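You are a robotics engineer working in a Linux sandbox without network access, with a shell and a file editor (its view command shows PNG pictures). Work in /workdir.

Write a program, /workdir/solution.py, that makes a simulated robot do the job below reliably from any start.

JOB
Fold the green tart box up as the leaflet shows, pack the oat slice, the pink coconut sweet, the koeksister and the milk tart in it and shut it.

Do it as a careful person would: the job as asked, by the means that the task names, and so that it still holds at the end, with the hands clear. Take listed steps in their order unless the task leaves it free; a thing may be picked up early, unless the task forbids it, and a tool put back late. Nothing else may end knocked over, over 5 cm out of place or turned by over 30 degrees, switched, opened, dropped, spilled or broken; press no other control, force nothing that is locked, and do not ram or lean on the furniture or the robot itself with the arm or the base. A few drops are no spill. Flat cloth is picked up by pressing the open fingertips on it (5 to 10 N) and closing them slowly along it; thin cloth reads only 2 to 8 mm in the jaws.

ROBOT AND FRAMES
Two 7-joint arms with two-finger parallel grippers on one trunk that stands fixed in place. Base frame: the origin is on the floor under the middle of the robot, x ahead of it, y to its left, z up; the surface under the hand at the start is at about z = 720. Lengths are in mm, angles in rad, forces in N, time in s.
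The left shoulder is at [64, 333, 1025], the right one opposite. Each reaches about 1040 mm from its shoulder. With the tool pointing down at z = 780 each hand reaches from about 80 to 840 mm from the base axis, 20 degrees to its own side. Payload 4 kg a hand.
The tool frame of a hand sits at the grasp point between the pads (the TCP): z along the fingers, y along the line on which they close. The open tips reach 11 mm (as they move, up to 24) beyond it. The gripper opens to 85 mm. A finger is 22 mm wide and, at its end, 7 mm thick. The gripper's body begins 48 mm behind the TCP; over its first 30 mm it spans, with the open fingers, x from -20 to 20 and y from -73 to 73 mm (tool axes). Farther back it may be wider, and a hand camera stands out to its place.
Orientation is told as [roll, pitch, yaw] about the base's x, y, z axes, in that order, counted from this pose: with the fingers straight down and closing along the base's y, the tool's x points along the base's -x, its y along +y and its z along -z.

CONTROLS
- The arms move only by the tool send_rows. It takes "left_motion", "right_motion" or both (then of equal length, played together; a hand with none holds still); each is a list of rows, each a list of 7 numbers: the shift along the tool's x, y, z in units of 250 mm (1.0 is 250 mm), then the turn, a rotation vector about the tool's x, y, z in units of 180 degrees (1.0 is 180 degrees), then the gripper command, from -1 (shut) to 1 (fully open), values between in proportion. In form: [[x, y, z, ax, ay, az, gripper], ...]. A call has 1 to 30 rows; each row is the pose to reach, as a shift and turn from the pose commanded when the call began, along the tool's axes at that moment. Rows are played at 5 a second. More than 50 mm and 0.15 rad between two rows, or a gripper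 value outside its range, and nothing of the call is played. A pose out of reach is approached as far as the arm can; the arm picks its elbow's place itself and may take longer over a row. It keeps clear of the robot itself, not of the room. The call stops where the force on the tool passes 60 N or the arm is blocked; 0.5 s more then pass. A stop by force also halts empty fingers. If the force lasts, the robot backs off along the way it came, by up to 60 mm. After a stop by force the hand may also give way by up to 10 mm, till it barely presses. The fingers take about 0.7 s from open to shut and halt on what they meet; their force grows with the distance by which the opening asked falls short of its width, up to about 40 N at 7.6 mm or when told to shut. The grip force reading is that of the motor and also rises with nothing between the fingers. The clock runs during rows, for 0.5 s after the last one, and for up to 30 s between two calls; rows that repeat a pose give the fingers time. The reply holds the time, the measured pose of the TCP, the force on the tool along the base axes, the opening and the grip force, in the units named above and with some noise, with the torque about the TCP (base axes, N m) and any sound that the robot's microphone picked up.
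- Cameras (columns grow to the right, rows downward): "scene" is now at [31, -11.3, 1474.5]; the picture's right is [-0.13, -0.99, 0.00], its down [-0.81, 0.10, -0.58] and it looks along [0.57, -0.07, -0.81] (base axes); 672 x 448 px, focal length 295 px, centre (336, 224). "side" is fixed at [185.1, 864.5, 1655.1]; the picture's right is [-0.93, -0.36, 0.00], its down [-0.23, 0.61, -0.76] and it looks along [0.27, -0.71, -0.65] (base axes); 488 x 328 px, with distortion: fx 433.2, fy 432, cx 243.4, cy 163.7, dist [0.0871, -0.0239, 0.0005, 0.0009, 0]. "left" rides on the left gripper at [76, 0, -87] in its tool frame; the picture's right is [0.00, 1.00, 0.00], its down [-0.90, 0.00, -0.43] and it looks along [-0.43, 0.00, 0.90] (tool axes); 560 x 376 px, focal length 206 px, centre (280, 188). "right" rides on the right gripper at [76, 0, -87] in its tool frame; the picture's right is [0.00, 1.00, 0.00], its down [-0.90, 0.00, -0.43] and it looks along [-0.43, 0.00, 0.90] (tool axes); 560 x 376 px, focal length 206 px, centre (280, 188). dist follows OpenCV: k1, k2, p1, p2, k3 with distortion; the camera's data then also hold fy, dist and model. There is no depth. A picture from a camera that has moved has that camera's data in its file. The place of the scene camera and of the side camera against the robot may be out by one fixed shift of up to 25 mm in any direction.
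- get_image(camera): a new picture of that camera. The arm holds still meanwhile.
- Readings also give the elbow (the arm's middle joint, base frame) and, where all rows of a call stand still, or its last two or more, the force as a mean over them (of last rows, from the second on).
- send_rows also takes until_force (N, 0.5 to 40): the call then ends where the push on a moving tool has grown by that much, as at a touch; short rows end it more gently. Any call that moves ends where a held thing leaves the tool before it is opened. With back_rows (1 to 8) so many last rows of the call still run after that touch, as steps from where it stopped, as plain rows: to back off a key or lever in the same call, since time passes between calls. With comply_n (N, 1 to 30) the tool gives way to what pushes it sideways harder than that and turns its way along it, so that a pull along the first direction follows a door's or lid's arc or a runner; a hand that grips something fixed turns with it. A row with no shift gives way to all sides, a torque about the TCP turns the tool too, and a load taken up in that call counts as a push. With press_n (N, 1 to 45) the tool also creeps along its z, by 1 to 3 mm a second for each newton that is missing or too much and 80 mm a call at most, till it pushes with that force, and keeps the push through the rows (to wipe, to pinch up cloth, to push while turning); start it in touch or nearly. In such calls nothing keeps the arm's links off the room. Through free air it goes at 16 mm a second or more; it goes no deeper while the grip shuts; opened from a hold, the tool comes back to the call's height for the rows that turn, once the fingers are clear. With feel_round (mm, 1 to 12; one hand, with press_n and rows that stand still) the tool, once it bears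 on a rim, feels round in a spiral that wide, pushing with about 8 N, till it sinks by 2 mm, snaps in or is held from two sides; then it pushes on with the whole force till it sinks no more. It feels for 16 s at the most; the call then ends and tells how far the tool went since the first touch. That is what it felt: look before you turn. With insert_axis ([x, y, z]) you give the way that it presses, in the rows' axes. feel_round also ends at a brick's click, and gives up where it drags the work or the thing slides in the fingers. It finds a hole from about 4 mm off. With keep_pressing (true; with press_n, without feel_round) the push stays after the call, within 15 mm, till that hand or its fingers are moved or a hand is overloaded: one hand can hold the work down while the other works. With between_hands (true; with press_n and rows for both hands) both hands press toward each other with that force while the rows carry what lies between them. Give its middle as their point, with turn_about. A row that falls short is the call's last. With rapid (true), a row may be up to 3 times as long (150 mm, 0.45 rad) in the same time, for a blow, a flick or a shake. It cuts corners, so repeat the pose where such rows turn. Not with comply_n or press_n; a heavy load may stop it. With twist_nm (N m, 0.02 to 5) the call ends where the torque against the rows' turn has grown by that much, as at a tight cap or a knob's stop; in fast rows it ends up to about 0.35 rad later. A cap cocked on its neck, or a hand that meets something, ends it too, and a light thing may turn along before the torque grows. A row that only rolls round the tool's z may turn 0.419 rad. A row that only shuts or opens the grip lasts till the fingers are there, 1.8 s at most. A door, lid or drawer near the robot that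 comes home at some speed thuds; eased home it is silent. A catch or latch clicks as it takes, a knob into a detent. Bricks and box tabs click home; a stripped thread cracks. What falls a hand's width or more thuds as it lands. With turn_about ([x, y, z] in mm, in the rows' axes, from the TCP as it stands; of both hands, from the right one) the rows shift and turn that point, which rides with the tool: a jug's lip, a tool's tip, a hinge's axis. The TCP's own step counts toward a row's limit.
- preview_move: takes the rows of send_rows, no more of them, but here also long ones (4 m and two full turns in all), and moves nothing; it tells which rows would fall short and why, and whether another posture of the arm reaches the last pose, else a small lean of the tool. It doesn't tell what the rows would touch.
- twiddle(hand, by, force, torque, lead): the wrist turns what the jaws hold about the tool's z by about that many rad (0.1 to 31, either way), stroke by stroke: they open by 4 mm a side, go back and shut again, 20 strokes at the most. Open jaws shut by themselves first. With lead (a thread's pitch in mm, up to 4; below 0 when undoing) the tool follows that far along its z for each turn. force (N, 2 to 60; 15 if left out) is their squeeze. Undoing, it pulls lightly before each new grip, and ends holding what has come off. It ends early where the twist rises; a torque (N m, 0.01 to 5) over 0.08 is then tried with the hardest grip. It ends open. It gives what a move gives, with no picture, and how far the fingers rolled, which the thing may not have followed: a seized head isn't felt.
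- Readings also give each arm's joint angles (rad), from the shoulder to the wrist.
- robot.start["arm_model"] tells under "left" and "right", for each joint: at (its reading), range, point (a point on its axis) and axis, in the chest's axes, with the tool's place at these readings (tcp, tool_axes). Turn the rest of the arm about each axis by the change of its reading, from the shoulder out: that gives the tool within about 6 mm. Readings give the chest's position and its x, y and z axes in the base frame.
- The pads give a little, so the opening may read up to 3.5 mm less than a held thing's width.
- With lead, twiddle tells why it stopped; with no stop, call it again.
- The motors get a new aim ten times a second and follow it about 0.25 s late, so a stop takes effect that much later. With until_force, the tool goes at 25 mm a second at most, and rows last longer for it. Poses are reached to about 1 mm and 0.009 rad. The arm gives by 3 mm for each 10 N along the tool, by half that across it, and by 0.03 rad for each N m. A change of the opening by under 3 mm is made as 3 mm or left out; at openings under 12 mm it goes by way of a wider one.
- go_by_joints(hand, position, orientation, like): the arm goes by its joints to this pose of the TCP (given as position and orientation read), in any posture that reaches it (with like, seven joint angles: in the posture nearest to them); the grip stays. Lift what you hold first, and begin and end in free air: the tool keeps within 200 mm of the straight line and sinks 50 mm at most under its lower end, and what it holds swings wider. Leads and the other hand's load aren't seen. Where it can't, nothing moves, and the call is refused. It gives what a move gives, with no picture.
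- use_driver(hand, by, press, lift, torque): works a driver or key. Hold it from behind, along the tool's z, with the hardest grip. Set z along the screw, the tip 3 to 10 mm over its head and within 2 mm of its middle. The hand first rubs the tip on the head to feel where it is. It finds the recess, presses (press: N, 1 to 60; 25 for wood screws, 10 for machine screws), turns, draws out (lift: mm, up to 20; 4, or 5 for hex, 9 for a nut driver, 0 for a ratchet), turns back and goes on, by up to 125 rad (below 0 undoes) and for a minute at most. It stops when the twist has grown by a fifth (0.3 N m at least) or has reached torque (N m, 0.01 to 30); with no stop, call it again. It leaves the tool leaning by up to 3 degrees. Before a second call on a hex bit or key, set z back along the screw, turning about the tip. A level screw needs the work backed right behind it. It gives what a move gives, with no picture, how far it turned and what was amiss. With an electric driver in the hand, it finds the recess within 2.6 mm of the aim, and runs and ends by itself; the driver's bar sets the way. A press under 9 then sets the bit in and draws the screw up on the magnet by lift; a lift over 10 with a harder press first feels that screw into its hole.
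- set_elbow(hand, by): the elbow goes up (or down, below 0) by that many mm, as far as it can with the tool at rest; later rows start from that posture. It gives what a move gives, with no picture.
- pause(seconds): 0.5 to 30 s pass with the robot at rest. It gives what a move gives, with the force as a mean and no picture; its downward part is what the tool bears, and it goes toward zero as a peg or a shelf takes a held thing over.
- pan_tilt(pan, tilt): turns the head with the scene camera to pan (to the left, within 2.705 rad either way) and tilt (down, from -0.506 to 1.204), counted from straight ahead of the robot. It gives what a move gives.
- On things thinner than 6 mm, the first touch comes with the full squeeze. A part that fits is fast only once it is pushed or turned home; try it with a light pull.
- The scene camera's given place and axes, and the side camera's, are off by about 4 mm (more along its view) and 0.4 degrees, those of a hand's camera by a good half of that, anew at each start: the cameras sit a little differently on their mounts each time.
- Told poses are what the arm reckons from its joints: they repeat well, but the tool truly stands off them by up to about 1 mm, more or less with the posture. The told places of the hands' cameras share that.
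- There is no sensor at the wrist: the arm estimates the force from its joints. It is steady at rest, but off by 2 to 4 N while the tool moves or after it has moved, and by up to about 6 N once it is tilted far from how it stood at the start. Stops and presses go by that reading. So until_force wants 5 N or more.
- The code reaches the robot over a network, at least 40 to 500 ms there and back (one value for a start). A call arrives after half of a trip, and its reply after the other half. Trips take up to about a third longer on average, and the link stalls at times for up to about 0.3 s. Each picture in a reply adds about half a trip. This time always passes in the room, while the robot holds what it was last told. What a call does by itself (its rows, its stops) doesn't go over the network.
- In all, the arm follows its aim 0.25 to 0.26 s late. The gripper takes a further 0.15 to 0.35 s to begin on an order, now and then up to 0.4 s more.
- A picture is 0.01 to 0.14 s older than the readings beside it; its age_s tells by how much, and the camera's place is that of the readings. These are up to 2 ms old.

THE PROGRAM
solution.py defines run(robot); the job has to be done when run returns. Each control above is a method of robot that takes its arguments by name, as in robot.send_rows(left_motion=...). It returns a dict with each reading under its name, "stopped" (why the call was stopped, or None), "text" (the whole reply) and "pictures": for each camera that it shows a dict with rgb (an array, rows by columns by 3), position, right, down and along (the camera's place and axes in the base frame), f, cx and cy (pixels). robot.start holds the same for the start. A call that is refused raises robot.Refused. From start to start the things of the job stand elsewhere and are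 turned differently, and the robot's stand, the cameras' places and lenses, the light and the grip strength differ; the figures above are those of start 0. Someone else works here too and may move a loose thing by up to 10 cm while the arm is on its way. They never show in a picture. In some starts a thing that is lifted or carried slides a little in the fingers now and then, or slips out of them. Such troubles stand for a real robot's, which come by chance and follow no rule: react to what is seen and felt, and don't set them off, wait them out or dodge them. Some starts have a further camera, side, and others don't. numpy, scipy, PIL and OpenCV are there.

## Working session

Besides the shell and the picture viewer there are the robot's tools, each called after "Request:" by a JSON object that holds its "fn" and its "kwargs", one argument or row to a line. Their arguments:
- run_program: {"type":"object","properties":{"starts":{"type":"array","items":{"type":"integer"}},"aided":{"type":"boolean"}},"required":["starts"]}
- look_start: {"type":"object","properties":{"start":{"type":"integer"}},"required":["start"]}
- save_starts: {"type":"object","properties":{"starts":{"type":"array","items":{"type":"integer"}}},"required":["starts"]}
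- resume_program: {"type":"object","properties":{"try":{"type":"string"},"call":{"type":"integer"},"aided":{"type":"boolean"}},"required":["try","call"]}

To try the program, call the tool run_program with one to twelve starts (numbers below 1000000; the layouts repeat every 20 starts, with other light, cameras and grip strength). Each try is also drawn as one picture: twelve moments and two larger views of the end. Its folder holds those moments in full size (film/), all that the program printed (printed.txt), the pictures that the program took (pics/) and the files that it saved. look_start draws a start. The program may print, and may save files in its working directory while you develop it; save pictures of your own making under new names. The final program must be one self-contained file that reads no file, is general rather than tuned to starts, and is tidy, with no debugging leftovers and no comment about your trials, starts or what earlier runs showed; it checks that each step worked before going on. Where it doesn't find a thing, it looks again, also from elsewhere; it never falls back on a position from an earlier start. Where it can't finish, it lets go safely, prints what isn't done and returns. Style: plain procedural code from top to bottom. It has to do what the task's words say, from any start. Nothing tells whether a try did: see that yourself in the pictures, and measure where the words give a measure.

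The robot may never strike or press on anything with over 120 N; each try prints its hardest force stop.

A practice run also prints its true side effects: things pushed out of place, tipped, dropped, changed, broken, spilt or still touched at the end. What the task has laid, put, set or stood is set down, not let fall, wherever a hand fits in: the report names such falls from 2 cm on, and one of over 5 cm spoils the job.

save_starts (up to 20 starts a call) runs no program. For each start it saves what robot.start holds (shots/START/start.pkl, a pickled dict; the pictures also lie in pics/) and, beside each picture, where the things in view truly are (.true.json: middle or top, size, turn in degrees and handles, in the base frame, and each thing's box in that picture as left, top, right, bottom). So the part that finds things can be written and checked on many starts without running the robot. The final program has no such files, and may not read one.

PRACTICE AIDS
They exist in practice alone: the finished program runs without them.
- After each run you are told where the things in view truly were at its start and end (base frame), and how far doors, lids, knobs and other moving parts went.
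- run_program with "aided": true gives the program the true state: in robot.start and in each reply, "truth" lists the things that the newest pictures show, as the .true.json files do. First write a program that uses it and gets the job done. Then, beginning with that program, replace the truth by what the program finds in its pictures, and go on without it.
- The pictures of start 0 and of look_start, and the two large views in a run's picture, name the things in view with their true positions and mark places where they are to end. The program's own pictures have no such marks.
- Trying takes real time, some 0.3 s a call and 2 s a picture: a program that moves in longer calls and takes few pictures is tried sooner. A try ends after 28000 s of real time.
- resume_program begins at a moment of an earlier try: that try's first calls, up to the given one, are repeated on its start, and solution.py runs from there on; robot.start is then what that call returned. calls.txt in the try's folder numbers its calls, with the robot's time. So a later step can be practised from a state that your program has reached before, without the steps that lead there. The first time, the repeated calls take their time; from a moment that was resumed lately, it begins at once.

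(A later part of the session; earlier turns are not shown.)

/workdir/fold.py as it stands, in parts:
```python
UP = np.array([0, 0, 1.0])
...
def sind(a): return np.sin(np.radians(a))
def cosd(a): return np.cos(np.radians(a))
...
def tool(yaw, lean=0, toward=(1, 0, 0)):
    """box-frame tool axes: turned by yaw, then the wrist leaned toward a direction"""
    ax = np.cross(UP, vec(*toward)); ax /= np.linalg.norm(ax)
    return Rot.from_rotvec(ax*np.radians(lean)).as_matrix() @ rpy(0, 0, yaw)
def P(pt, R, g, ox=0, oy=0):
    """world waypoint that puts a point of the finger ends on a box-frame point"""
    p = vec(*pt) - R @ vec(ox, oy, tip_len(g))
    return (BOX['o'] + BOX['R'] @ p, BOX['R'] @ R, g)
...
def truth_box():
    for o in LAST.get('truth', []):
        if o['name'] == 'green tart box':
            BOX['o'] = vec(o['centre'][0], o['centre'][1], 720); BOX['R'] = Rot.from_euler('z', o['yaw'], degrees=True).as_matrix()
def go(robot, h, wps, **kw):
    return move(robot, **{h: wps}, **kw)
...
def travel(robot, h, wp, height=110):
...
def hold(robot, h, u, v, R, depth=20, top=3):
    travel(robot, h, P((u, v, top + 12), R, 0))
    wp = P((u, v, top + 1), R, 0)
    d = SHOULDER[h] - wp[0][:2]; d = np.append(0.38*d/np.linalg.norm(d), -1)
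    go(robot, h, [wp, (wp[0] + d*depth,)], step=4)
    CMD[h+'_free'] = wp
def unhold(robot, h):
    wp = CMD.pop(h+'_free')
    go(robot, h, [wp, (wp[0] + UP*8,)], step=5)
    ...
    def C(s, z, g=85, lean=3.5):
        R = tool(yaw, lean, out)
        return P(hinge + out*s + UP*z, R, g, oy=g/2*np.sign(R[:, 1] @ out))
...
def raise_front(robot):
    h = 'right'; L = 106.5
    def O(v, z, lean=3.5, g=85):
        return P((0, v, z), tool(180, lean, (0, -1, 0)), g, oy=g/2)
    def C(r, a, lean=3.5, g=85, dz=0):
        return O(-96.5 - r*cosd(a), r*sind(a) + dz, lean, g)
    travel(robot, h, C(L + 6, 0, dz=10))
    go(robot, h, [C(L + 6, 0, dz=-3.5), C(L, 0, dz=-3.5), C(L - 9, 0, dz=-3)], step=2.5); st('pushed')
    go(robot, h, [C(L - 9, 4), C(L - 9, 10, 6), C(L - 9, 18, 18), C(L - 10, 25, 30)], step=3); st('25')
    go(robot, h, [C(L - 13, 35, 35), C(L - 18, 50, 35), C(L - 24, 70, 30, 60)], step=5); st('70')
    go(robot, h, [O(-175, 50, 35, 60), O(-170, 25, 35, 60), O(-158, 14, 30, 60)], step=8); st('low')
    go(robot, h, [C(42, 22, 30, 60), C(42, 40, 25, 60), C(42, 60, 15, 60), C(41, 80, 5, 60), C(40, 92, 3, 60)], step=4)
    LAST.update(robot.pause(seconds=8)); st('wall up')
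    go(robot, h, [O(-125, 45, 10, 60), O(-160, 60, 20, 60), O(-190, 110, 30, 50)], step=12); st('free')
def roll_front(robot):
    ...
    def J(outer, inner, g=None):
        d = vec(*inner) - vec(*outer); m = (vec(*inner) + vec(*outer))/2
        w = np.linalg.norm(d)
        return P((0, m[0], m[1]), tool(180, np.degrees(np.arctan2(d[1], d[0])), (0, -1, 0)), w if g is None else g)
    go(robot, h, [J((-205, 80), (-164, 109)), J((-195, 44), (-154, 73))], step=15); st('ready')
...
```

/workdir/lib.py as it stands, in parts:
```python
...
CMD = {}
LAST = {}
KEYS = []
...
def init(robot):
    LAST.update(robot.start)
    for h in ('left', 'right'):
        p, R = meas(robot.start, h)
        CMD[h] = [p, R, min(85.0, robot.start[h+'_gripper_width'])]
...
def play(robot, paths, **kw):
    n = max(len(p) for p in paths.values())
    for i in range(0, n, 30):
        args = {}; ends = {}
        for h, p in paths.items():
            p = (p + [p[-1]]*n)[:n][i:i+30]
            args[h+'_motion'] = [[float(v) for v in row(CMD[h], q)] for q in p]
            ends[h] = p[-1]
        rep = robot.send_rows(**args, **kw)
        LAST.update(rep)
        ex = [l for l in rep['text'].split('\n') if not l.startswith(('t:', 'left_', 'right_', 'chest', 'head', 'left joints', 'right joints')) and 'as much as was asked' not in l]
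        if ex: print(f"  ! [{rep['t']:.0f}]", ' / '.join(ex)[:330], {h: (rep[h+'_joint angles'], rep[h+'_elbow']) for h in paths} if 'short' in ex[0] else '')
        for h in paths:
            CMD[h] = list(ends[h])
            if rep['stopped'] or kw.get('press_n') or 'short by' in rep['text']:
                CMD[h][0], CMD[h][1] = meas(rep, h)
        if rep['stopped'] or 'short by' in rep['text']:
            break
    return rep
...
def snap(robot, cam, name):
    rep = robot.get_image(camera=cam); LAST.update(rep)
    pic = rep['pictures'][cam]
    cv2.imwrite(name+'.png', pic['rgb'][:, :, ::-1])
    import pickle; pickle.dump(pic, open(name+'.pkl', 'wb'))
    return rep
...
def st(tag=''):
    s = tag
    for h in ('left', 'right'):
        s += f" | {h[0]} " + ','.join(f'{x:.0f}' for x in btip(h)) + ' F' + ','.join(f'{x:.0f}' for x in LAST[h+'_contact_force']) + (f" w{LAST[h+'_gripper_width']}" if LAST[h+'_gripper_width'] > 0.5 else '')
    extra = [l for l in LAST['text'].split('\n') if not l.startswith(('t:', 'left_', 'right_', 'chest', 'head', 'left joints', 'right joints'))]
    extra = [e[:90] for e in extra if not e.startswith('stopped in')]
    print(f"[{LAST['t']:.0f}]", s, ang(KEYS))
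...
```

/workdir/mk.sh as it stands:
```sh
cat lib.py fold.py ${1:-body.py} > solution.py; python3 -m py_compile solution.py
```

Request:
{"fn": "resume_program", "kwargs": {
  "try": "015_start17",
  "call": 75,
  "aided": true
}}

```text
start 17: the program ran to its end; ended at 323 s after 22 calls; force stops 0; side effects: none; picture: runs/017_start17/film.png
truly, at the start (base frame, mm): green tart box middle [600.0, -29.0, 721.0], turned 0.0 degrees; oat slice middle [551.0, -356.0, 739.0], turned -100.0 degrees; green tart box inside top [600.0, -27.0, 723.0], turned 0.0 degrees; pink coconut sweet middle [485.0, -350.0, 740.0], turned -88.0 degrees; koeksister middle [615.0, -362.0, 740.0], turned -91.0 degrees; milk tart middle [684.0, -368.0, 740.0], turned -95.0 degrees; green tart box left side middle [483.0, -29.0, 721.0], turned to 0.0 degrees (shut 90.0, open 0.0); green tart box back wall middle [600.0, 93.0, 721.0], turned to -0.0 degrees (shut 90.0, open 0.0); green tart box left back ear middle [483.0, 93.0, 721.0], turned to 0.0 degrees (shut 90.0, open 0.0); cake board middle [587.0, -359.0, 725.0], turned -95.0 degrees; green tart box right side middle [717.0, -29.0, 721.0], turned to 0.0 degrees (shut 90.0, open 0.0); green tart box front wall middle [600.0, -151.0, 721.0], turned to -0.0 degrees (shut 90.0, open 0.0); green tart box right back ear middle [717.0, 93.0, 721.0], turned to 0.0 degrees (shut 90.0, open 0.0); green tart box left front ear middle [483.0, -151.0, 721.0], turned to -0.0 degrees (shut 90.0, open 0.0); green tart box lid middle [600.0, 210.0, 721.0], turned to 0.0 degrees (shut 90.0, open 0.0); green tart box left lid wing middle [493.0, 214.0, 721.0], turned to 0.0 degrees (shut 90.0, open 0.0)
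truly, at the end (base frame, mm): green tart box middle [602.0, 36.0, 722.0], turned -1.0 degrees; oat slice middle [551.0, -356.0, 739.0], turned -100.0 degrees; green tart box inside top [602.0, 37.0, 723.0], turned -1.0 degrees; pink coconut sweet middle [485.0, -350.0, 740.0], turned -88.0 degrees; koeksister middle [615.0, -362.0, 740.0], turned -91.0 degrees; milk tart middle [684.0, -368.0, 740.0], turned -95.0 degrees; green tart box inner wall middle [598.0, -128.0, 763.0], turned to 1.4 degrees (shut 90.0, open 0.0); green tart box right front ear middle [666.0, -61.0, 751.0], turned to 85.1 degrees (shut 90.0, open 0.0); green tart box right side middle [697.0, 34.0, 747.0], turned to 81.6 degrees (shut 90.0, open 0.0); green tart box left front ear middle [534.0, -59.0, 750.0], turned to 85.0 degrees (shut 90.0, open 0.0); green tart box front wall middle [599.0, -85.0, 729.0], turned to 18.1 degrees (shut 90.0, open 0.0); green tart box left side middle [507.0, 38.0, 747.0], turned to 83.9 degrees (shut 90.0, open 0.0); green tart box wall top middle [598.0, -111.0, 740.0], turned to 35.7 degrees (shut 90.0, open 0.0); green tart box right back ear middle [671.0, 130.0, 751.0], turned to 85.1 degrees (shut 90.0, open 0.0); green tart box left back ear middle [538.0, 133.0, 750.0], turned to 85.4 degrees (shut 90.0, open 0.0); green tart box back wall middle [604.0, 158.0, 721.0], turned to -0.0 degrees (shut 90.0, open 0.0)
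truly, parts that move: green tart box left side turns from 90 (shut) to 0 (open) degrees: 0 at the start, 0 to 84 on the way, 83.9 at the end; green tart box back wall turns from 90 (shut) to 0 (open) degrees: -0 at the start, -0.1 to -0 on the way, -0 at the end; green tart box left back ear turns from 90 (shut) to 0 (open) degrees: 0 at the start, 0 to 85.4 on the way, 85.4 at the end; green tart box right side turns from 90 (shut) to 0 (open) degrees: 0 at the start, 0 to 81.8 on the way, 81.6 at the end; green tart box front wall turns from 90 (shut) to 0 (open) degrees: -0 at the start, -0 to 37.8 on the way, 18.1 at the end; green tart box right back ear turns from 90 (shut) to 0 (open) degrees: 0 at the start, 0 to 85.1 on the way, 85.1 at the end; green tart box left front ear turns from 90 (shut) to 0 (open) degrees: -0 at the start, -0 to 85 on the way, 85 at the end; green tart box lid turns from 90 (shut) to 0 (open) degrees: 0 at the start, 0 to 0 on the way, 0 at the end
1 | r 0,-100,93 F-2,-5,-2 w60.8 box 602,-29,721 y-1 t0 fw=28 iw=12 lfe=85 ls=84 rfe=85 rs=82 wt=68
  ! [278] the right upper arm leant on something, up to 65 N / hardest press of base, trunk or arm so far: 40 N / stops so far: 1 / stopped in row 11 (right hand): the arm was blocked (upper arm on something outside); the commanded pose is now the measured one 
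[278] low | l 2,33,8 F1,1,3 | r 1,-141,68 F1,-3,-0 w60.4 box 602,-29,721 y-1 t0 fw=16 iw=3 lfe=85 ls=84 rfe=85 rs=82 wt=42
  ! [285] hardest press of base, trunk or arm so far: 40 N / stops so far: 1 
[294] wall up | l 2,34,8 F1,3,4 | r -4,-62,40 F-0,-4,-1 w60.8 box 602,17,721 y-1 t0 fw=38 iw=3 lfe=85 ls=84 rfe=85 rs=82 wt=48
  ! [298] hardest press of base, trunk or arm so far: 40 N / stops so far: 1 
[298] free | l 2,33,8 F1,3,4 | r -2,-165,121 F-1,-1,0 w52.0 box 602,16,721 y-1 t0 fw=18 iw=1 lfe=85 ls=84 rfe=85 rs=82 wt=34
  ! [300] the right upper arm leant on something, up to 80 N / hardest press of base, trunk or arm so far: 60 N / stops so far: 2 / stopped in row 4 (right hand): the arm was blocked (upper arm on something outside); the commanded pose is now the measured one 
[300] ready | l 1,31,8 F0,1,1 | r -2,-165,105 F-2,-1,-0 w52.0 box 602,16,721 y-1 t0 fw=18 iw=1 lfe=85 ls=84 rfe=85 rs=82 wt=34
  ! [305] hardest press of base, trunk or arm so far: 60 N / stops so far: 2 
[305] tipped | l 1,31,8 F0,1,-0 | r 0,-100,56 F-1,-2,-2 w52.0 box 602,16,722 y-1 t0 fw=18 iw=1 lfe=85 ls=84 rfe=85 rs=82 wt=34
  ! [308] hardest press of base, trunk or arm so far: 60 N / stops so far: 2 
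[308] level | l 1,31,8 F0,1,-0 | r 0,-81,42 F-1,-3,-1 w40.0 box 602,38,722 y-1 t0 fw=18 iw=1 lfe=85 ls=84 rfe=85 rs=82 wt=34
  ! [312] hardest press of base, trunk or arm so far: 60 N / stops so far: 2 
[312] down | l 1,31,8 F0,1,-0 | r 0,-87,24 F0,-1,-0 w23.6 box 602,46,722 y-1 t0 fw=17 iw=2 lfe=85 ls=84 rfe=85 rs=82 wt=36
  ! [316] hardest press of base, trunk or arm so far: 60 N / stops so far: 2 
[316] squeezed | l 1,31,8 F0,1,-0 | r 0,-93,22 F-2,-1,2 w2.8 box 601,26,722 y-1 t0 fw=10 iw=13 lfe=85 ls=84 rfe=85 rs=82 wt=66
  ! [320] hardest press of base, trunk or arm so far: 60 N / stops so far: 2 
[320] off | l 1,31,8 F0,1,0 | r -0,-94,111 F-1,-2,-4 w30.0 box 602,36,722 y-1 t0 fw=18 iw=1 lfe=85 ls=84 rfe=85 rs=82 wt=36
  ! [322] hardest press of base, trunk or arm so far: 60 N / stops so far: 2 
[322] end | l 8,28,36 F1,1,-1 | r -0,-94,111 F-1,-2,-3 w30.0 box 602,36,722 y-1 t0 fw=18 iw=1 lfe=85 ls=84 rfe=85 rs=82 wt=36
```

View /workdir/runs/017_start17/film.png

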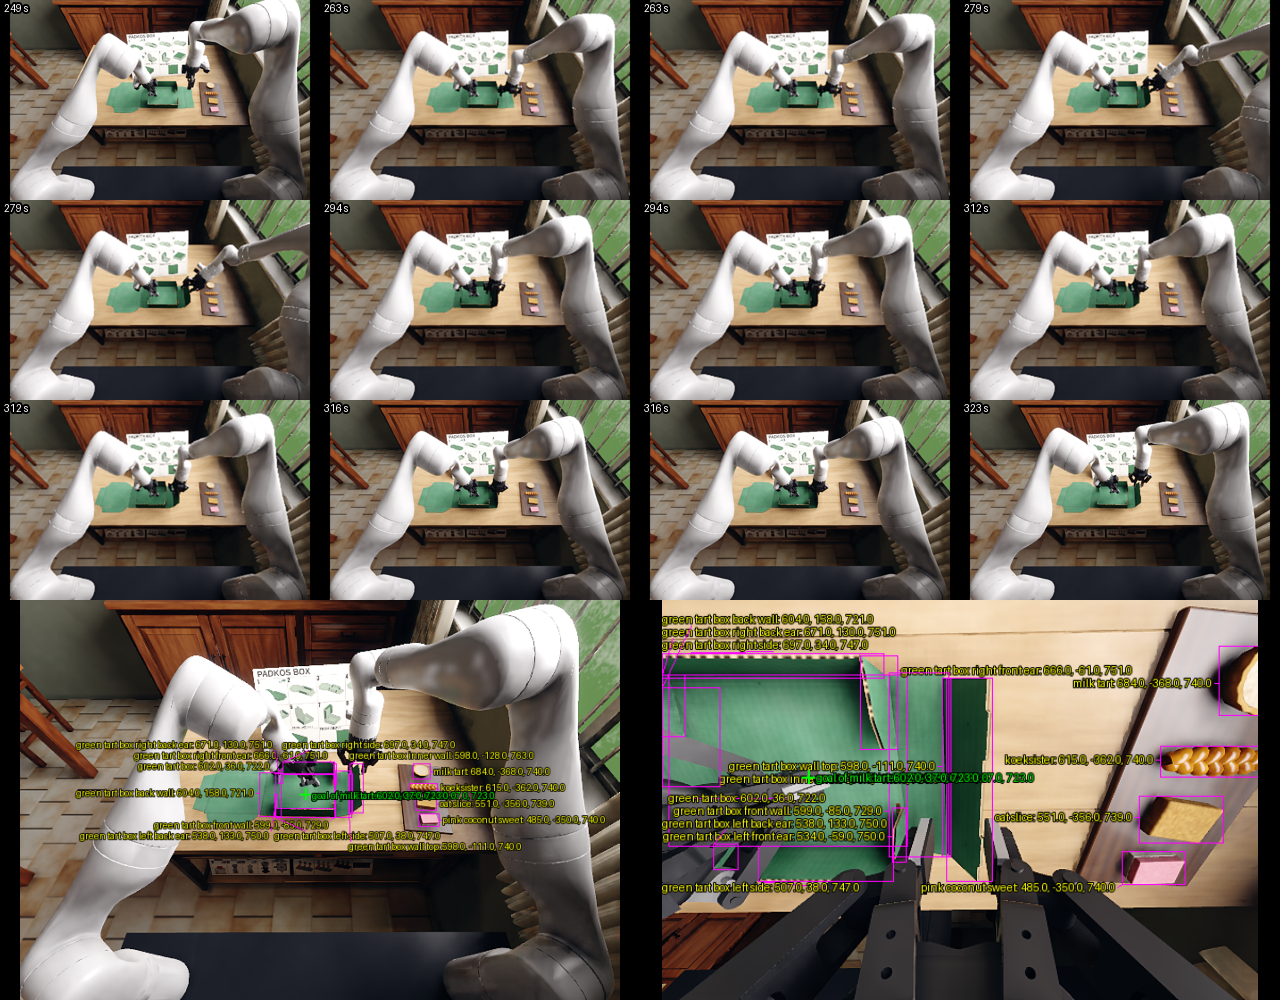

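```bash
cd /workdir && head -5 runs/017_start17/printed.txt | cut -c1-200; cat runs/017_start17/calls.txt | tail -24 | tr '\n' ';'; python3 - <<'E'
import json,glob
for s in range(20):
    th={}
    for f in glob.glob(f'shots/{s}/pics/*.true.json'):
        for t in json.load(open(f))['things']: th[t['name']]=t
    print(s,[(n,t.get('centre'),t.get('size'),t.get('yaw')) for n,t in th.items() if not any(k in n for k in('tart','oat','pink','koek','cake'))])
E
```

```text
[266] pushed | l 1,35,7 F-1,1,31 | r 1,-160,2 F-0,-12,3 w85.6 box 602,-29,721 y-1 t0 fw=-0 iw=-0 lfe=85 ls=84 rfe=85 rs=82 wt=-0
[272] 25 | l 1,35,7 F-1,2,32 | r 1,-153,63 F-1,-10,-1 w85.6 box 602,-29,721 y-1 t0 fw=10 iw=13 lfe=85 ls=84 rfe=85 rs=82 wt=14
[275] 70 | l 1,35,7 F-1,2,31 | r 0,-100,93 F-2,-5,-2 w60.8 box 602,-29,721 y-1 t0 fw=28 iw=12 lfe=85 ls=84 rfe=85 rs=82 wt=68
  ! [278] the right upper arm leant on something, up to 65 N / hardest press of base, trunk or arm so far: 40 N / stops so far: 1 / stopped in row 11 (right hand): the arm was blocked (upper arm on so
[278] low | l 2,33,8 F1,1,3 | r 1,-141,68 F1,-3,-0 w60.4 box 602,-29,721 y-1 t0 fw=16 iw=3 lfe=85 ls=84 rfe=85 rs=82 wt=42
74 248.5 s send_rows;75 248.9 s get_image;76 251.5 s send_rows;77 254.1 s send_rows;78 256.7 s send_rows;79 257.1 s get_image;80 260.9 s send_rows;81 263.0 s send_rows;82 266.4 s send_rows;83 271.7 s send_rows;84 275.1 s send_rows;85 278.5 s send_rows;86 285.4 s send_rows;87 294.2 s pause;88 297.9 s send_rows;89 300.4 s send_rows;90 305.2 s send_rows;91 308.5 s send_rows;92 312.0 s send_rows;93 316.0 s send_rows;94 316.4 s get_image;95 320.3 s send_rows;96 322.5 s send_rows;97 322.9 s get_image;0 [('right curtain', [257.0, -535.0, 1430.0], None, None)]
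1 []
2 [('right curtain', [257.0, -535.0, 1430.0], None, None)]
3 [('right curtain', [257.0, -535.0, 1430.0], None, None)]
4 [('right curtain', [257.0, -535.0, 1430.0], None, None)]
5 []
6 [('right curtain', [257.0, -535.0, 1430.0], None, None)]
7 []
8 []
9 [('right curtain', [257.0, -535.0, 1430.0], None, None)]
10 []
11 []
12 []
13 []
14 []
15 []
16 []
17 []
18 []
19 []
```

```bash
cd /workdir && cat > body.py <<'E'
def el(tag):
    print(tag, [LAST[h+'_elbow'] for h in ('left','right')], LAST['right_joint angles'])
def run(robot):
    init(robot); truth_box(); el('start')
    go(robot, 'right', [P((0,-150,140), tool(180), 85)]); el('yaw180')
    go(robot, 'right', [P((0,-150,140), tool(180,20,(0,-1,0)), 85)]); el('lean20')
    r = robot.set_elbow(hand='right', by=200); LAST.update(r); el('set'); print(r['text'][-300:], r['t'])
    go(robot, 'right', [P((0,-150,140), tool(180,21,(0,-1,0)), 85)]*20); el('still')
    go(robot, 'right', [P((0,-150,140), tool(180,0,(0,-1,0)), 85)]); el('lean0')
    go(robot, 'right', [P((0,-150,140), tool(180,20,(0,-1,0)), 85)]); el('lean20')
    go(robot, 'right', [P((0,-150,140), tool(90,0,(0,-1,0)), 85)]); el('yaw90')
    go(robot, 'right', [P((0,-150,140), tool(0,0,(0,-1,0)), 85)]); el('yaw0')
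    go(robot, 'right', [P((0,-150,140), tool(0,20,(0,-1,0)), 85)]); el('yaw0 lean20')
    go(robot, 'right', [P((0,-150,140), tool(90,0,(0,-1,0)), 85)]); el('yaw90')
    go(robot, 'right', [P((0,-300,140), tool(90,0,(0,-1,0)), 85)]); el('sweets')
    go(robot, 'right', [P((-110,-330,140), tool(90,0,(0,-1,0)), 85)]); el('sweets near')
    print(robot.get_image(camera='scene')['truth'][-3:])
E
sh mk.sh
```

```text
(no output)
```

Request:
{"fn": "resume_program", "kwargs": {
  "try": "015_start17",
  "call": 75,
  "aided": true
}}

```text
start 17: the program ran to its end; ended at 279 s after 13 calls; force stops 0; side effects: none; picture: runs/018_start17/film.png
truly, at the start (base frame, mm): green tart box middle [600.0, -29.0, 721.0], turned 0.0 degrees; oat slice middle [551.0, -356.0, 739.0], turned -100.0 degrees; green tart box inside top [600.0, -27.0, 723.0], turned 0.0 degrees; pink coconut sweet middle [485.0, -350.0, 740.0], turned -88.0 degrees; koeksister middle [615.0, -362.0, 740.0], turned -91.0 degrees; milk tart middle [684.0, -368.0, 740.0], turned -95.0 degrees; green tart box left side middle [483.0, -29.0, 721.0], turned to 0.0 degrees (shut 90.0, open 0.0); green tart box back wall middle [600.0, 93.0, 721.0], turned to -0.0 degrees (shut 90.0, open 0.0); green tart box left back ear middle [483.0, 93.0, 721.0], turned to 0.0 degrees (shut 90.0, open 0.0); cake board middle [587.0, -359.0, 725.0], turned -95.0 degrees; green tart box right side middle [717.0, -29.0, 721.0], turned to 0.0 degrees (shut 90.0, open 0.0); green tart box front wall middle [600.0, -151.0, 721.0], turned to -0.0 degrees (shut 90.0, open 0.0); green tart box right back ear middle [717.0, 93.0, 721.0], turned to 0.0 degrees (shut 90.0, open 0.0); green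 tart box left front ear middle [483.0, -151.0, 721.0], turned to -0.0 degrees (shut 90.0, open 0.0); green tart box lid middle [600.0, 210.0, 721.0], turned to 0.0 degrees (shut 90.0, open 0.0); green tart box left lid wing middle [493.0, 214.0, 721.0], turned to 0.0 degrees (shut 90.0, open 0.0)
truly, at the end (base frame, mm): green tart box middle [602.0, -29.0, 722.0], turned -1.0 degrees; oat slice middle [551.0, -356.0, 739.0], turned -100.0 degrees; green tart box inside top [602.0, -28.0, 723.0], turned -1.0 degrees; pink coconut sweet middle [485.0, -350.0, 740.0], turned -88.0 degrees; koeksister middle [615.0, -362.0, 740.0], turned -91.0 degrees; milk tart middle [684.0, -368.0, 740.0], turned -95.0 degrees; green tart box back wall middle [603.0, 93.0, 722.0], turned to 0.0 degrees (shut 90.0, open 0.0); green tart box left back ear middle [537.0, 67.0, 750.0], turned to 85.4 degrees (shut 90.0, open 0.0); green tart box right back ear middle [670.0, 65.0, 751.0], turned to 85.1 degrees (shut 90.0, open 0.0); green tart box left side middle [507.0, -28.0, 747.0], turned to 84.0 degrees (shut 90.0, open 0.0); green tart box right side middle [697.0, -31.0, 747.0], turned to 81.8 degrees (shut 90.0, open 0.0); green tart box left front ear middle [535.0, -124.0, 750.0], turned to 85.0 degrees (shut 90.0, open 0.0); green tart box right front ear middle [667.0, -126.0, 751.0], turned to 85.1 degrees (shut 90.0, open 0.0); cake board middle [587.0, -359.0, 725.0], turned -95.0 degrees; green tart box front wall middle [600.0, -152.0, 722.0], turned to 0.0 degrees (shut 90.0, open 0.0); green tart box lid middle [605.0, 210.0, 722.0], turned to -0.0 degrees (shut 90.0, open 0.0)
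truly, parts that move: green tart box left side turns from 90 (shut) to 0 (open) degrees: 0 at the start, 0 to 84 on the way, 84 at the end; green tart box back wall turns from 90 (shut) to 0 (open) degrees: -0 at the start, -0 to -0 on the way, 0 at the end; green tart box left back ear turns from 90 (shut) to 0 (open) degrees: 0 at the start, 0 to 85.4 on the way, 85.4 at the end; green tart box right side turns from 90 (shut) to 0 (open) degrees: 0 at the start, 0 to 81.8 on the way, 81.8 at the end; green tart box front wall turns from 90 (shut) to 0 (open) degrees: -0 at the start, -0 to -0 on the way, 0 at the end; green tart box right back ear turns from 90 (shut) to 0 (open) degrees: 0 at the start, 0 to 85.1 on the way, 85.1 at the end; green tart box left front ear turns from 90 (shut) to 0 (open) degrees: -0 at the start, -0 to 85 on the way, 85 at the end; green tart box lid turns from 90 (shut) to 0 (open) degrees: 0 at the start, 0 to 0 on the way, -0 at the end
start [[352.0, 111.0, 1234.0], [324.9, -214.1, 1330.1]] [0.433, 0.754, 0.302, 1.346, -0.236, 1.075, -1.686]
yaw180 [[352.0, 111.0, 1234.0], [341.0, -270.9, 1332.9]] [0.225, 0.75, -0.089, 1.332, 0.075, 1.061, -0.342]
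lean20 [[352.0, 111.0, 1234.0], [345.0, -360.9, 1333.0]] [-0.087, 0.754, -0.297, 1.431, -0.171, 0.937, -0.042]
set [[352.0, 111.0, 1234.0], [342.0, -339.0, 1336.9]] [-0.01, 0.738, -0.154, 1.436, -0.295, 0.955, 0.051]
_joint angles: [-0.01, 0.738, -0.154, 1.436, -0.295, 0.955, 0.051]
right_elbow: [342.0, -339.0, 1336.9]
right hand out of reach, approached as far as the arm can: row 1
chest position: [0.1, -0.1, 1024.7]
chest axes: [[1.0, 0.0, 0.0], [0.0, 1.0, 0.0], [0.0, 0.0, 1.0]]
head pan, tilt: [-0.002, 0.949] 255.2
still [[352.0, 111.0, 1234.0], [342.9, -343.0, 1336.0]] [-0.028, 0.742, -0.166, 1.44, -0.307, 0.951, 0.066]
lean0 [[352.0, 111.0, 1234.0], [334.2, -250.1, 1334.0]] [0.304, 0.744, 0.054, 1.339, -0.035, 1.059, -0.262]
lean20 [[352.0, 112.1, 1234.0], [342.0, -338.1, 1337.1]] [-0.01, 0.737, -0.155, 1.436, -0.291, 0.955, 0.051]
yaw90 [[352.0, 112.1, 1234.0], [318.8, -189.0, 1325.0]] [0.518, 0.77, 0.454, 1.351, -0.346, 1.1, -1.607]
yaw0 [[352.0, 112.1, 1234.0], [311.0, -128.8, 1297.1]] [0.698, 0.857, 0.827, 1.354, -0.632, 1.204, -2.981]
yaw0 lean20 [[352.0, 112.1, 1234.0], [336.0, -204.2, 1316.1]] [0.449, 0.798, 0.67, 1.463, -0.888, 1.204, -2.672]
yaw90 [[352.0, 112.1, 1234.0], [316.9, -184.0, 1324.0]] [0.536, 0.771, 0.483, 1.353, -0.367, 1.101, -1.588]
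sweets [[352.0, 112.1, 1234.0], [332.0, -260.0, 1338.9]] [0.272, 0.723, 0.476, 1.452, -0.358, 1.049, -1.306]
sweets near [[352.0, 112.1, 1234.0], [263.0, -277.0, 1389.9]] [0.284, 0.513, 0.497, 1.855, -0.318, 0.848, -1.215]
[{'name': 'cake board', 'centre': [587.0, -359.0, 725.0], 'size': [150.0, 280.0, 10.0], 'yaw': -95.0, 'tilt': 0, 'foot_top_z': [720.0, 730.0]}, {'name': 'green tart box front wall', 'centre': [600.0, -152.0, 722.0], 'moves': 'turns', 'axis': [-1.0, 0.01, 0.0], 'pivot': [600.0, -126.0, 721.0], 'now': 0.0, 'shut_open': [90.0, 0.0]}, {'name': 'green tart box lid', 'centre': [605.0, 210.0, 722.0], 'moves': 'turns', 'axis': [1.0, -0.01, 0.0], 'pivot': [604.0, 118.0, 722.0], 'now': -0.0, 'shut_open': [90.0, 0.0]}]
```

```bash
cd /workdir && python3 - <<'E'
s=open('fold.py').read()
s=s.replace("return P((0, v, z), tool(180, lean, (0, -1, 0)), g, oy=g/2)","return P((0, v, z), tool(0, lean, (0, -1, 0)), g, oy=-g/2)").replace("tool(180, np.degrees","tool(0, np.degrees")
a=s.index("    go(robot, h, [C(L - 9, 4)"); b=s.index("    LAST.update(robot.pause(seconds=8))")
s=s[:a]+'''    go(robot, h, [C(L - 9, 4), C(L - 9, 10, 6), C(L - 9, 18, 15), C(L - 10, 25, 20)], step=3); st('25')
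    go(robot, h, [C(L - 13, 35, 20), C(L - 18, 50, 20), C(L - 26, 65, 15, 60)], step=5); st('65')
    go(robot, h, [O(-165, 45, 15, 60), O(-175, 20, 10, 60), O(-168, 2, 4, 60)], step=8); st('low')
    go(robot, h, [O(-152, 2, 4, 60), C(42, 3, 4, 60)], step=3); st('pushed')
    go(robot, h, [C(42, 12, 6, 60), C(41, 25, 10, 60), C(41, 40, 10, 60)], step=3); st('40')
    go(robot, h, [C(41, 60, 10, 60), C(41, 80, 5, 60), C(40, 92, 3, 60)], step=4)
'''+s[b:]
open('fold.py','w').write(s)
s=open('lib.py').read()
s=s.replace("        LAST.update(rep)\n        ex","        LAST.update(rep)\n        if rep['right_elbow'][1] < -370: print('  ELBOW', rep['right_elbow'])\n        ex")
s=s.replace("and 'as much as was asked' not in l]","and 'as much as was asked' not in l and 'so far' not in l]")
s=s.replace("        if rep['stopped'] or 'short by' in rep['text']:\n            break","        if rep['stopped'] and not kw.get('until_force'):\n            raise SystemExit\n        if rep['stopped'] or 'short by' in rep['text']:\n            break")
s=s.replace("raise SystemExit","raise Halt")+"class Halt(Exception): pass\n"
open('lib.py','w').write(s)
E
cat > mk.sh <<'E'
cat lib.py fold.py $(ls more*.py 2>/dev/null) ${1:-body.py} | sed 's/^def run(robot)/def run0(robot)/' > solution.py
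cat >> solution.py <<'F'
def run(robot):
    try: run0(robot)
    except Halt: snap(robot, 'scene', 'halt'); st('HALT')
F
python3 -m py_compile solution.py
E
cat > body.py <<'E'
def run(robot):
    init(robot); truth_box()
    KEYS[:] = 'fw wt iw ls rs lfe rfe'.split()
    hold(robot, 'left', 0, 35, tool(270, 25, (0,1,0)), 20)
    snap(robot, 'right', 's1'); truth_box()
    raise_front(robot)
    roll_front(robot)
    unhold(robot, 'left')
    snap(robot, 'right', 's3'); st('end')
E
sh mk.sh
```

```text
(no output)
```

Request:
{"fn": "resume_program", "kwargs": {
  "try": "015_start17",
  "call": 75,
  "aided": true
}}

```text
start 17: the program ran to its end; ended at 323 s after 24 calls; force stops 0; side effects: none; picture: runs/019_start17/film.png
truly, at the start (base frame, mm): green tart box middle [600.0, -29.0, 721.0], turned 0.0 degrees; oat slice middle [551.0, -356.0, 739.0], turned -100.0 degrees; green tart box inside top [600.0, -27.0, 723.0], turned 0.0 degrees; pink coconut sweet middle [485.0, -350.0, 740.0], turned -88.0 degrees; koeksister middle [615.0, -362.0, 740.0], turned -91.0 degrees; milk tart middle [684.0, -368.0, 740.0], turned -95.0 degrees; green tart box left side middle [483.0, -29.0, 721.0], turned to 0.0 degrees (shut 90.0, open 0.0); green tart box back wall middle [600.0, 93.0, 721.0], turned to -0.0 degrees (shut 90.0, open 0.0); green tart box left back ear middle [483.0, 93.0, 721.0], turned to 0.0 degrees (shut 90.0, open 0.0); cake board middle [587.0, -359.0, 725.0], turned -95.0 degrees; green tart box right side middle [717.0, -29.0, 721.0], turned to 0.0 degrees (shut 90.0, open 0.0); green tart box front wall middle [600.0, -151.0, 721.0], turned to -0.0 degrees (shut 90.0, open 0.0); green tart box right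 back ear middle [717.0, 93.0, 721.0], turned to 0.0 degrees (shut 90.0, open 0.0); green tart box left front ear middle [483.0, -151.0, 721.0], turned to -0.0 degrees (shut 90.0, open 0.0); green tart box lid middle [600.0, 210.0, 721.0], turned to 0.0 degrees (shut 90.0, open 0.0); green tart box left lid wing middle [493.0, 214.0, 721.0], turned to 0.0 degrees (shut 90.0, open 0.0)
truly, at the end (base frame, mm): green tart box middle [602.0, -29.0, 722.0], turned -1.0 degrees; oat slice middle [551.0, -356.0, 739.0], turned -100.0 degrees; green tart box inside top [602.0, -27.0, 723.0], turned -1.0 degrees; pink coconut sweet middle [485.0, -350.0, 740.0], turned -88.0 degrees; koeksister middle [615.0, -362.0, 740.0], turned -91.0 degrees; milk tart middle [684.0, -368.0, 740.0], turned -95.0 degrees; green tart box left back ear middle [537.0, 67.0, 750.0], turned to 85.4 degrees (shut 90.0, open 0.0); green tart box back wall middle [603.0, 93.0, 722.0], turned to 0.0 degrees (shut 90.0, open 0.0); green tart box right back ear middle [670.0, 66.0, 751.0], turned to 85.1 degrees (shut 90.0, open 0.0); green tart box left side middle [508.0, -28.0, 747.0], turned to 84.0 degrees (shut 90.0, open 0.0); green tart box right side middle [697.0, -30.0, 747.0], turned to 81.8 degrees (shut 90.0, open 0.0); green tart box right front ear middle [667.0, -126.0, 751.0], turned to 85.1 degrees (shut 90.0, open 0.0); green tart box left front ear middle [535.0, -124.0, 750.0], turned to 85.0 degrees (shut 90.0, open 0.0); green tart box front wall middle [600.0, -151.0, 722.0], turned to 0.0 degrees (shut 90.0, open 0.0); green tart box wall top middle [600.0, -180.0, 722.0], turned to 11.3 degrees (shut 90.0, open 0.0); green tart box inner wall middle [599.0, -208.0,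 727.0], turned to -1.5 degrees (shut 90.0, open 0.0)
truly, parts that move: green tart box left side turns from 90 (shut) to 0 (open) degrees: 0 at the start, 0 to 84 on the way, 84 at the end; green tart box back wall turns from 90 (shut) to 0 (open) degrees: -0 at the start, -0 to -0 on the way, 0 at the end; green tart box left back ear turns from 90 (shut) to 0 (open) degrees: 0 at the start, 0 to 85.4 on the way, 85.4 at the end; green tart box right side turns from 90 (shut) to 0 (open) degrees: 0 at the start, 0 to 81.8 on the way, 81.8 at the end; green tart box front wall turns from 90 (shut) to 0 (open) degrees: -0 at the start, -0 to 10.6 on the way, 0 at the end; green tart box right back ear turns from 90 (shut) to 0 (open) degrees: 0 at the start, 0 to 85.1 on the way, 85.1 at the end; green tart box left front ear turns from 90 (shut) to 0 (open) degrees: -0 at the start, -0 to 85 on the way, 85 at the end; green tart box lid turns from 90 (shut) to 0 (open) degrees: 0 at the start, 0 to 0 on the way, 0 at the end
[265] pushed | l 0,35,7 F-1,2,31 | r 0,-160,2 F-1,-11,4 w85.6 box 602,-29,721 y-1 t0 fw=-0 iw=-0 lfe=85 ls=84 rfe=85 rs=82 wt=-0
[270] 25 | l 1,35,7 F-1,2,31 | r 0,-150,56 F-2,-10,1 w85.6 box 602,-29,721 y-1 t0 fw=11 iw=12 lfe=85 ls=84 rfe=85 rs=82 wt=13
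[274] 65 | l 1,35,7 F-1,3,31 | r -0,-101,81 F-1,-3,-1 w60.0 box 602,-29,721 y-1 t0 fw=-0 iw=-2 lfe=85 ls=84 rfe=85 rs=82 wt=15
[277] low | l 1,35,7 F-1,2,31 | r 0,-138,5 F-2,-4,4 w60.4 box 602,-29,721 y-1 t0 fw=-0 iw=-4 lfe=85 ls=84 rfe=85 rs=82 wt=3
[280] pushed | l 1,35,7 F-1,2,31 | r -0,-109,5 F2,-3,0 w60.4 box 602,-29,721 y-1 t0 fw=-0 iw=-2 lfe=85 ls=84 rfe=85 rs=82 wt=11
[283] 40 | l 1,35,7 F-1,2,31 | r -0,-98,32 F2,-2,-3 w60.0 box 602,-29,721 y-1 t0 fw=-0 iw=-2 lfe=85 ls=84 rfe=85 rs=82 wt=11
[295] wall up | l 1,35,7 F-1,2,31 | r -0,-65,42 F1,-4,-2 w60.0 box 602,-29,721 y-1 t0 fw=-0 iw=-2 lfe=85 ls=84 rfe=85 rs=82 wt=11
[300] free | l 1,35,7 F-1,2,31 | r -1,-168,123 F-0,-2,-2 w49.2 box 602,-29,721 y-1 t0 fw=-0 iw=-2 lfe=85 ls=84 rfe=85 rs=82 wt=11
[302] ready | l 1,35,7 F-1,2,31 | r -1,-174,59 F-2,-2,-0 w49.2 box 602,-29,721 y-1 t0 fw=-0 iw=-2 lfe=85 ls=84 rfe=85 rs=82 wt=11
[305] tipped | l 1,35,7 F-1,2,31 | r -1,-99,55 F-1,-1,-1 w49.2 box 602,-29,721 y-1 t0 fw=-0 iw=-2 lfe=85 ls=84 rfe=85 rs=82 wt=11
[309] level | l 1,35,7 F-1,2,31 | r 0,-80,41 F-1,-2,-3 w40.0 box 602,-29,721 y-1 t0 fw=-0 iw=-2 lfe=85 ls=84 rfe=85 rs=82 wt=11
[312] down | l 1,35,7 F-1,2,31 | r -0,-86,23 F0,-2,-3 w23.6 box 602,-29,721 y-1 t0 fw=-0 iw=-2 lfe=85 ls=84 rfe=85 rs=82 wt=11
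[315] squeezed | l 1,35,7 F-1,2,31 | r -1,-93,20 F1,-1,-4 box 602,-29,721 y-1 t0 fw=-0 iw=-2 lfe=85 ls=84 rfe=85 rs=82 wt=11
[320] off | l 1,35,7 F-1,2,31 | r -1,-93,110 F0,-2,-2 w30.0 box 602,-29,721 y-1 t0 fw=-0 iw=-2 lfe=85 ls=84 rfe=85 rs=82 wt=11
[322] end | l -0,35,12 F0,1,0 | r -0,-93,110 F0,-2,-3 w30.0 box 602,-29,722 y-1 t0 fw=0 iw=-2 lfe=85 ls=84 rfe=85 rs=82 wt=11
```

```bash
cd /workdir && python3 - <<'E'
s=open('fold.py').read()
a=s.index("    travel(robot, h, C(L + 6, 0, dz=10))"); b=s.index("    go(robot, h, [C(42, 12, 6, 60)")
s=s[:a]+'''    def M(a, push, lean=3.5, dz=0):
        return O(-150.5 - 52.5*cosd(a) + push, 52.5*sind(a) + dz, lean)
    travel(robot, h, M(0, -6, dz=10))
    go(robot, h, [M(0, -6, dz=-3.5), M(0, 0, dz=-3.5), M(0, 11, dz=-3)], step=2.5); st('pushed')
    go(robot, h, [M(a, 11, l, -a/10) for a, l in ((5, 3.5), (15, 5), (25, 10), (35, 15), (45, 20), (58, 20))], step=2); st('58')
    go(robot, h, [M(58, 0, 20, -6), O(-208, 28, 15), O(-209, 3, 10)], step=6); st('under')
    go(robot, h, [O(-199, 3, 10), O(-194, 12, 15), O(-183, 25, 20), O(-170, 33, 20)], step=3); st('up')
    go(robot, h, [O(-160, 20, 12), O(-152, 2, 4), C(42, 3, 4)], step=3); st('pushed')
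'''+s[b:]
s=s.replace("C(42, 12, 6, 60), C(41, 25, 10, 60), C(41, 40, 10, 60)","C(42, 12, 6), C(41, 25, 10), C(41, 40, 10)")
open('fold.py','w').write(s)
E
sh mk.sh
```

```text
(no output)
```

Request:
{"fn": "resume_program", "kwargs": {
  "try": "015_start17",
  "call": 75,
  "aided": true
}}

```text
start 17: the program ran to its end; ended at 330 s after 25 calls; force stops 0; side effects: none; picture: runs/020_start17/film.png
truly, at the start (base frame, mm): green tart box middle [600.0, -29.0, 721.0], turned 0.0 degrees; oat slice middle [551.0, -356.0, 739.0], turned -100.0 degrees; green tart box inside top [600.0, -27.0, 723.0], turned 0.0 degrees; pink coconut sweet middle [485.0, -350.0, 740.0], turned -88.0 degrees; koeksister middle [615.0, -362.0, 740.0], turned -91.0 degrees; milk tart middle [684.0, -368.0, 740.0], turned -95.0 degrees; green tart box left side middle [483.0, -29.0, 721.0], turned to 0.0 degrees (shut 90.0, open 0.0); green tart box back wall middle [600.0, 93.0, 721.0], turned to -0.0 degrees (shut 90.0, open 0.0); green tart box left back ear middle [483.0, 93.0, 721.0], turned to 0.0 degrees (shut 90.0, open 0.0); cake board middle [587.0, -359.0, 725.0], turned -95.0 degrees; green tart box right side middle [717.0, -29.0, 721.0], turned to 0.0 degrees (shut 90.0, open 0.0); green tart box front wall middle [600.0, -151.0, 721.0], turned to -0.0 degrees (shut 90.0, open 0.0); green tart box right back ear middle [717.0, 93.0, 721.0], turned to 0.0 degrees (shut 90.0, open 0.0); green tart box left front ear middle [483.0, -151.0, 721.0], turned to -0.0 degrees (shut 90.0, open 0.0); green tart box lid middle [600.0, 210.0, 721.0], turned to 0.0 degrees (shut 90.0, open 0.0); green tart box left lid wing middle [493.0,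 214.0, 721.0], turned to 0.0 degrees (shut 90.0, open 0.0)
truly, at the end (base frame, mm): green tart box middle [602.0, -26.0, 722.0], turned -1.0 degrees; oat slice middle [551.0, -356.0, 739.0], turned -100.0 degrees; green tart box inside top [602.0, -24.0, 723.0], turned -1.0 degrees; pink coconut sweet middle [485.0, -350.0, 740.0], turned -88.0 degrees; koeksister middle [615.0, -362.0, 740.0], turned -91.0 degrees; milk tart middle [684.0, -368.0, 740.0], turned -95.0 degrees; green tart box inner wall middle [601.0, -132.0, 779.0], turned to 67.2 degrees (shut 90.0, open 0.0); green tart box left back ear middle [538.0, 71.0, 750.0], turned to 85.4 degrees (shut 90.0, open 0.0); green tart box right back ear middle [671.0, 69.0, 751.0], turned to 85.1 degrees (shut 90.0, open 0.0); green tart box back wall middle [604.0, 96.0, 721.0], turned to -0.0 degrees (shut 90.0, open 0.0); green tart box wall top middle [600.0, -155.0, 765.0], turned to 35.7 degrees (shut 90.0, open 0.0); green tart box left side middle [508.0, -24.0, 747.0], turned to 84.0 degrees (shut 90.0, open 0.0); green tart box right side middle [697.0, -27.0, 747.0], turned to 81.8 degrees (shut 90.0, open 0.0); green tart box front wall middle [601.0, -138.0, 742.0], turned to 51.3 degrees (shut 90.0, open 0.0); green tart box left front ear middle [536.0, -119.0, 750.0], turned to 87.5 degrees (shut 90.0, open 0.0); green tart box right front ear middle [667.0, -121.0, 751.0], turned to 87.4 degrees (shut 90.0, open 0.0)
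truly, parts that move: green tart box left side turns from 90 (shut) to 0 (open) degrees: 0 at the start, 0 to 87.9 on the way, 84 at the end; green tart box back wall turns from 90 (shut) to 0 (open) degrees: -0 at the start, -0 to -0 on the way, -0 at the end; green tart box left back ear turns from 90 (shut) to 0 (open) degrees: 0 at the start, 0 to 85.4 on the way, 85.4 at the end; green tart box right side turns from 90 (shut) to 0 (open) degrees: 0 at the start, 0 to 87.9 on the way, 81.8 at the end; green tart box front wall turns from 90 (shut) to 0 (open) degrees: -0 at the start, -0 to 90.5 on the way, 51.3 at the end; green tart box right back ear turns from 90 (shut) to 0 (open) degrees: 0 at the start, 0 to 85.1 on the way, 85.1 at the end; green tart box left front ear turns from 90 (shut) to 0 (open) degrees: -0 at the start, -0 to 90 on the way, 87.5 at the end; green tart box lid turns from 90 (shut) to 0 (open) degrees: 0 at the start, 0 to 0 on the way, 0 at the end
[265] pushed | l 0,35,7 F-1,2,31 | r 0,-160,2 F1,-13,2 w85.6 box 602,-29,721 y-1 t0 fw=-0 iw=-0 lfe=85 ls=84 rfe=85 rs=82 wt=-0
[274] 58 | l 1,36,8 F-1,3,31 | r 1,-136,58 F-2,-12,10 w85.6 box 602,-28,721 y-1 t0 fw=-0 iw=47 lfe=85 ls=84 rfe=85 rs=82 wt=16
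[277] under | l 1,36,8 F-1,3,31 | r -0,-167,10 F-0,-2,1 w85.2 box 602,-28,721 y-1 t0 fw=0 iw=20 lfe=85 ls=84 rfe=85 rs=82 wt=5
[282] up | l 1,36,8 F-1,3,31 | r -1,-131,48 F-1,-6,-2 w85.2 box 602,-28,721 y-1 t0 fw=8 iw=38 lfe=85 ls=84 rfe=85 rs=82 wt=13
[288] pushed | l 1,36,8 F-1,3,31 | r 0,-111,10 F-4,-21,10 w85.6 box 602,-28,721 y-1 t0 fw=-0 iw=74 lfe=85 ls=84 rfe=85 rs=82 wt=14
[291] 40 | l 1,39,7 F-1,6,32 | r 0,-100,35 F0,-19,4 w85.6 box 602,-24,721 y-1 t0 fw=22 iw=73 lfe=85 ls=84 rfe=85 rs=82 wt=17
[303] wall up | l 1,39,7 F-0,6,31 | r 1,-70,55 F-5,-10,21 w62.8 box 602,-24,721 y-1 t0 fw=66 iw=42 lfe=88 ls=84 rfe=100 rs=82 wt=64
[306] free | l 1,39,7 F-1,6,32 | r -0,-168,123 F0,-0,-2 w50.4 box 603,-24,721 y-1 t0 fw=36 iw=41 lfe=86 ls=84 rfe=81 rs=82 wt=36
[308] ready | l 1,39,7 F-1,6,32 | r -1,-174,59 F-2,-2,-0 w50.4 box 603,-24,721 y-1 t0 fw=36 iw=41 lfe=86 ls=84 rfe=81 rs=82 wt=36
[312] tipped | l 1,39,7 F-1,6,32 | r -1,-99,56 F-2,-2,0 w50.4 box 603,-24,721 y-1 t0 fw=56 iw=52 lfe=86 ls=84 rfe=82 rs=81 wt=47
[316] level | l 2,39,7 F-1,6,32 | r -0,-78,45 F0,0,5 w42.0 box 603,-24,721 y-1 t0 fw=87 iw=57 lfe=89 ls=84 rfe=102 rs=83 wt=44
[319] down | l 2,39,7 F-0,6,32 | r 0,-80,32 F-4,3,10 w26.4 box 603,-24,721 y-1 t0 fw=88 iw=95 lfe=89 ls=85 rfe=89 rs=85 wt=46
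[322] squeezed | l 2,39,7 F-1,5,31 | r 0,-88,25 F0,0,4 w9.2 box 603,-24,721 y-1 t0 fw=90 iw=120 lfe=90 ls=88 rfe=90 rs=88 wt=60
[327] off | l 2,38,7 F-1,5,31 | r -0,-93,110 F0,-1,-2 w30.0 box 603,-25,721 y-1 t0 fw=51 iw=67 lfe=88 ls=84 rfe=87 rs=82 wt=36
[330] end | l 0,35,12 F0,-0,-2 | r -0,-93,110 F1,-1,-1 w30.0 box 602,-26,722 y-1 t0 fw=51 iw=67 lfe=88 ls=84 rfe=87 rs=82 wt=36
```

```bash
cd /workdir && tail -8 runs/020_start17/calls.txt | tr '\n' ';'; cat > body.py <<'E'
def run(robot):
    init(robot); truth_box()
    KEYS[:] = 'fw wt iw ls rs lfe rfe'.split()
    CMD['right'][2] = 0; CMD['left'][2] = 0
    p = CMD['right'][0].copy()
    for d in (4, 8, 12, 16, 20, 24):
        go(robot, 'right', [(p - UP*d,)], step=1); st(f'down {d}')
    snap(robot, 'right', 's1')
    go(robot, 'right', [(p - UP*10,)], step=3)
    go(robot, 'right', [(None, None, 30)]*6 + [(p + UP*80,)], step=15); st('off')
    snap(robot, 'right', 's2')
E
sh mk.sh
```

```text
93 311.9 s send_rows;94 315.6 s send_rows;95 318.6 s send_rows;96 322.4 s send_rows;97 322.8 s get_image;98 327.3 s send_rows;99 329.6 s send_rows;100 329.9 s get_image;
```

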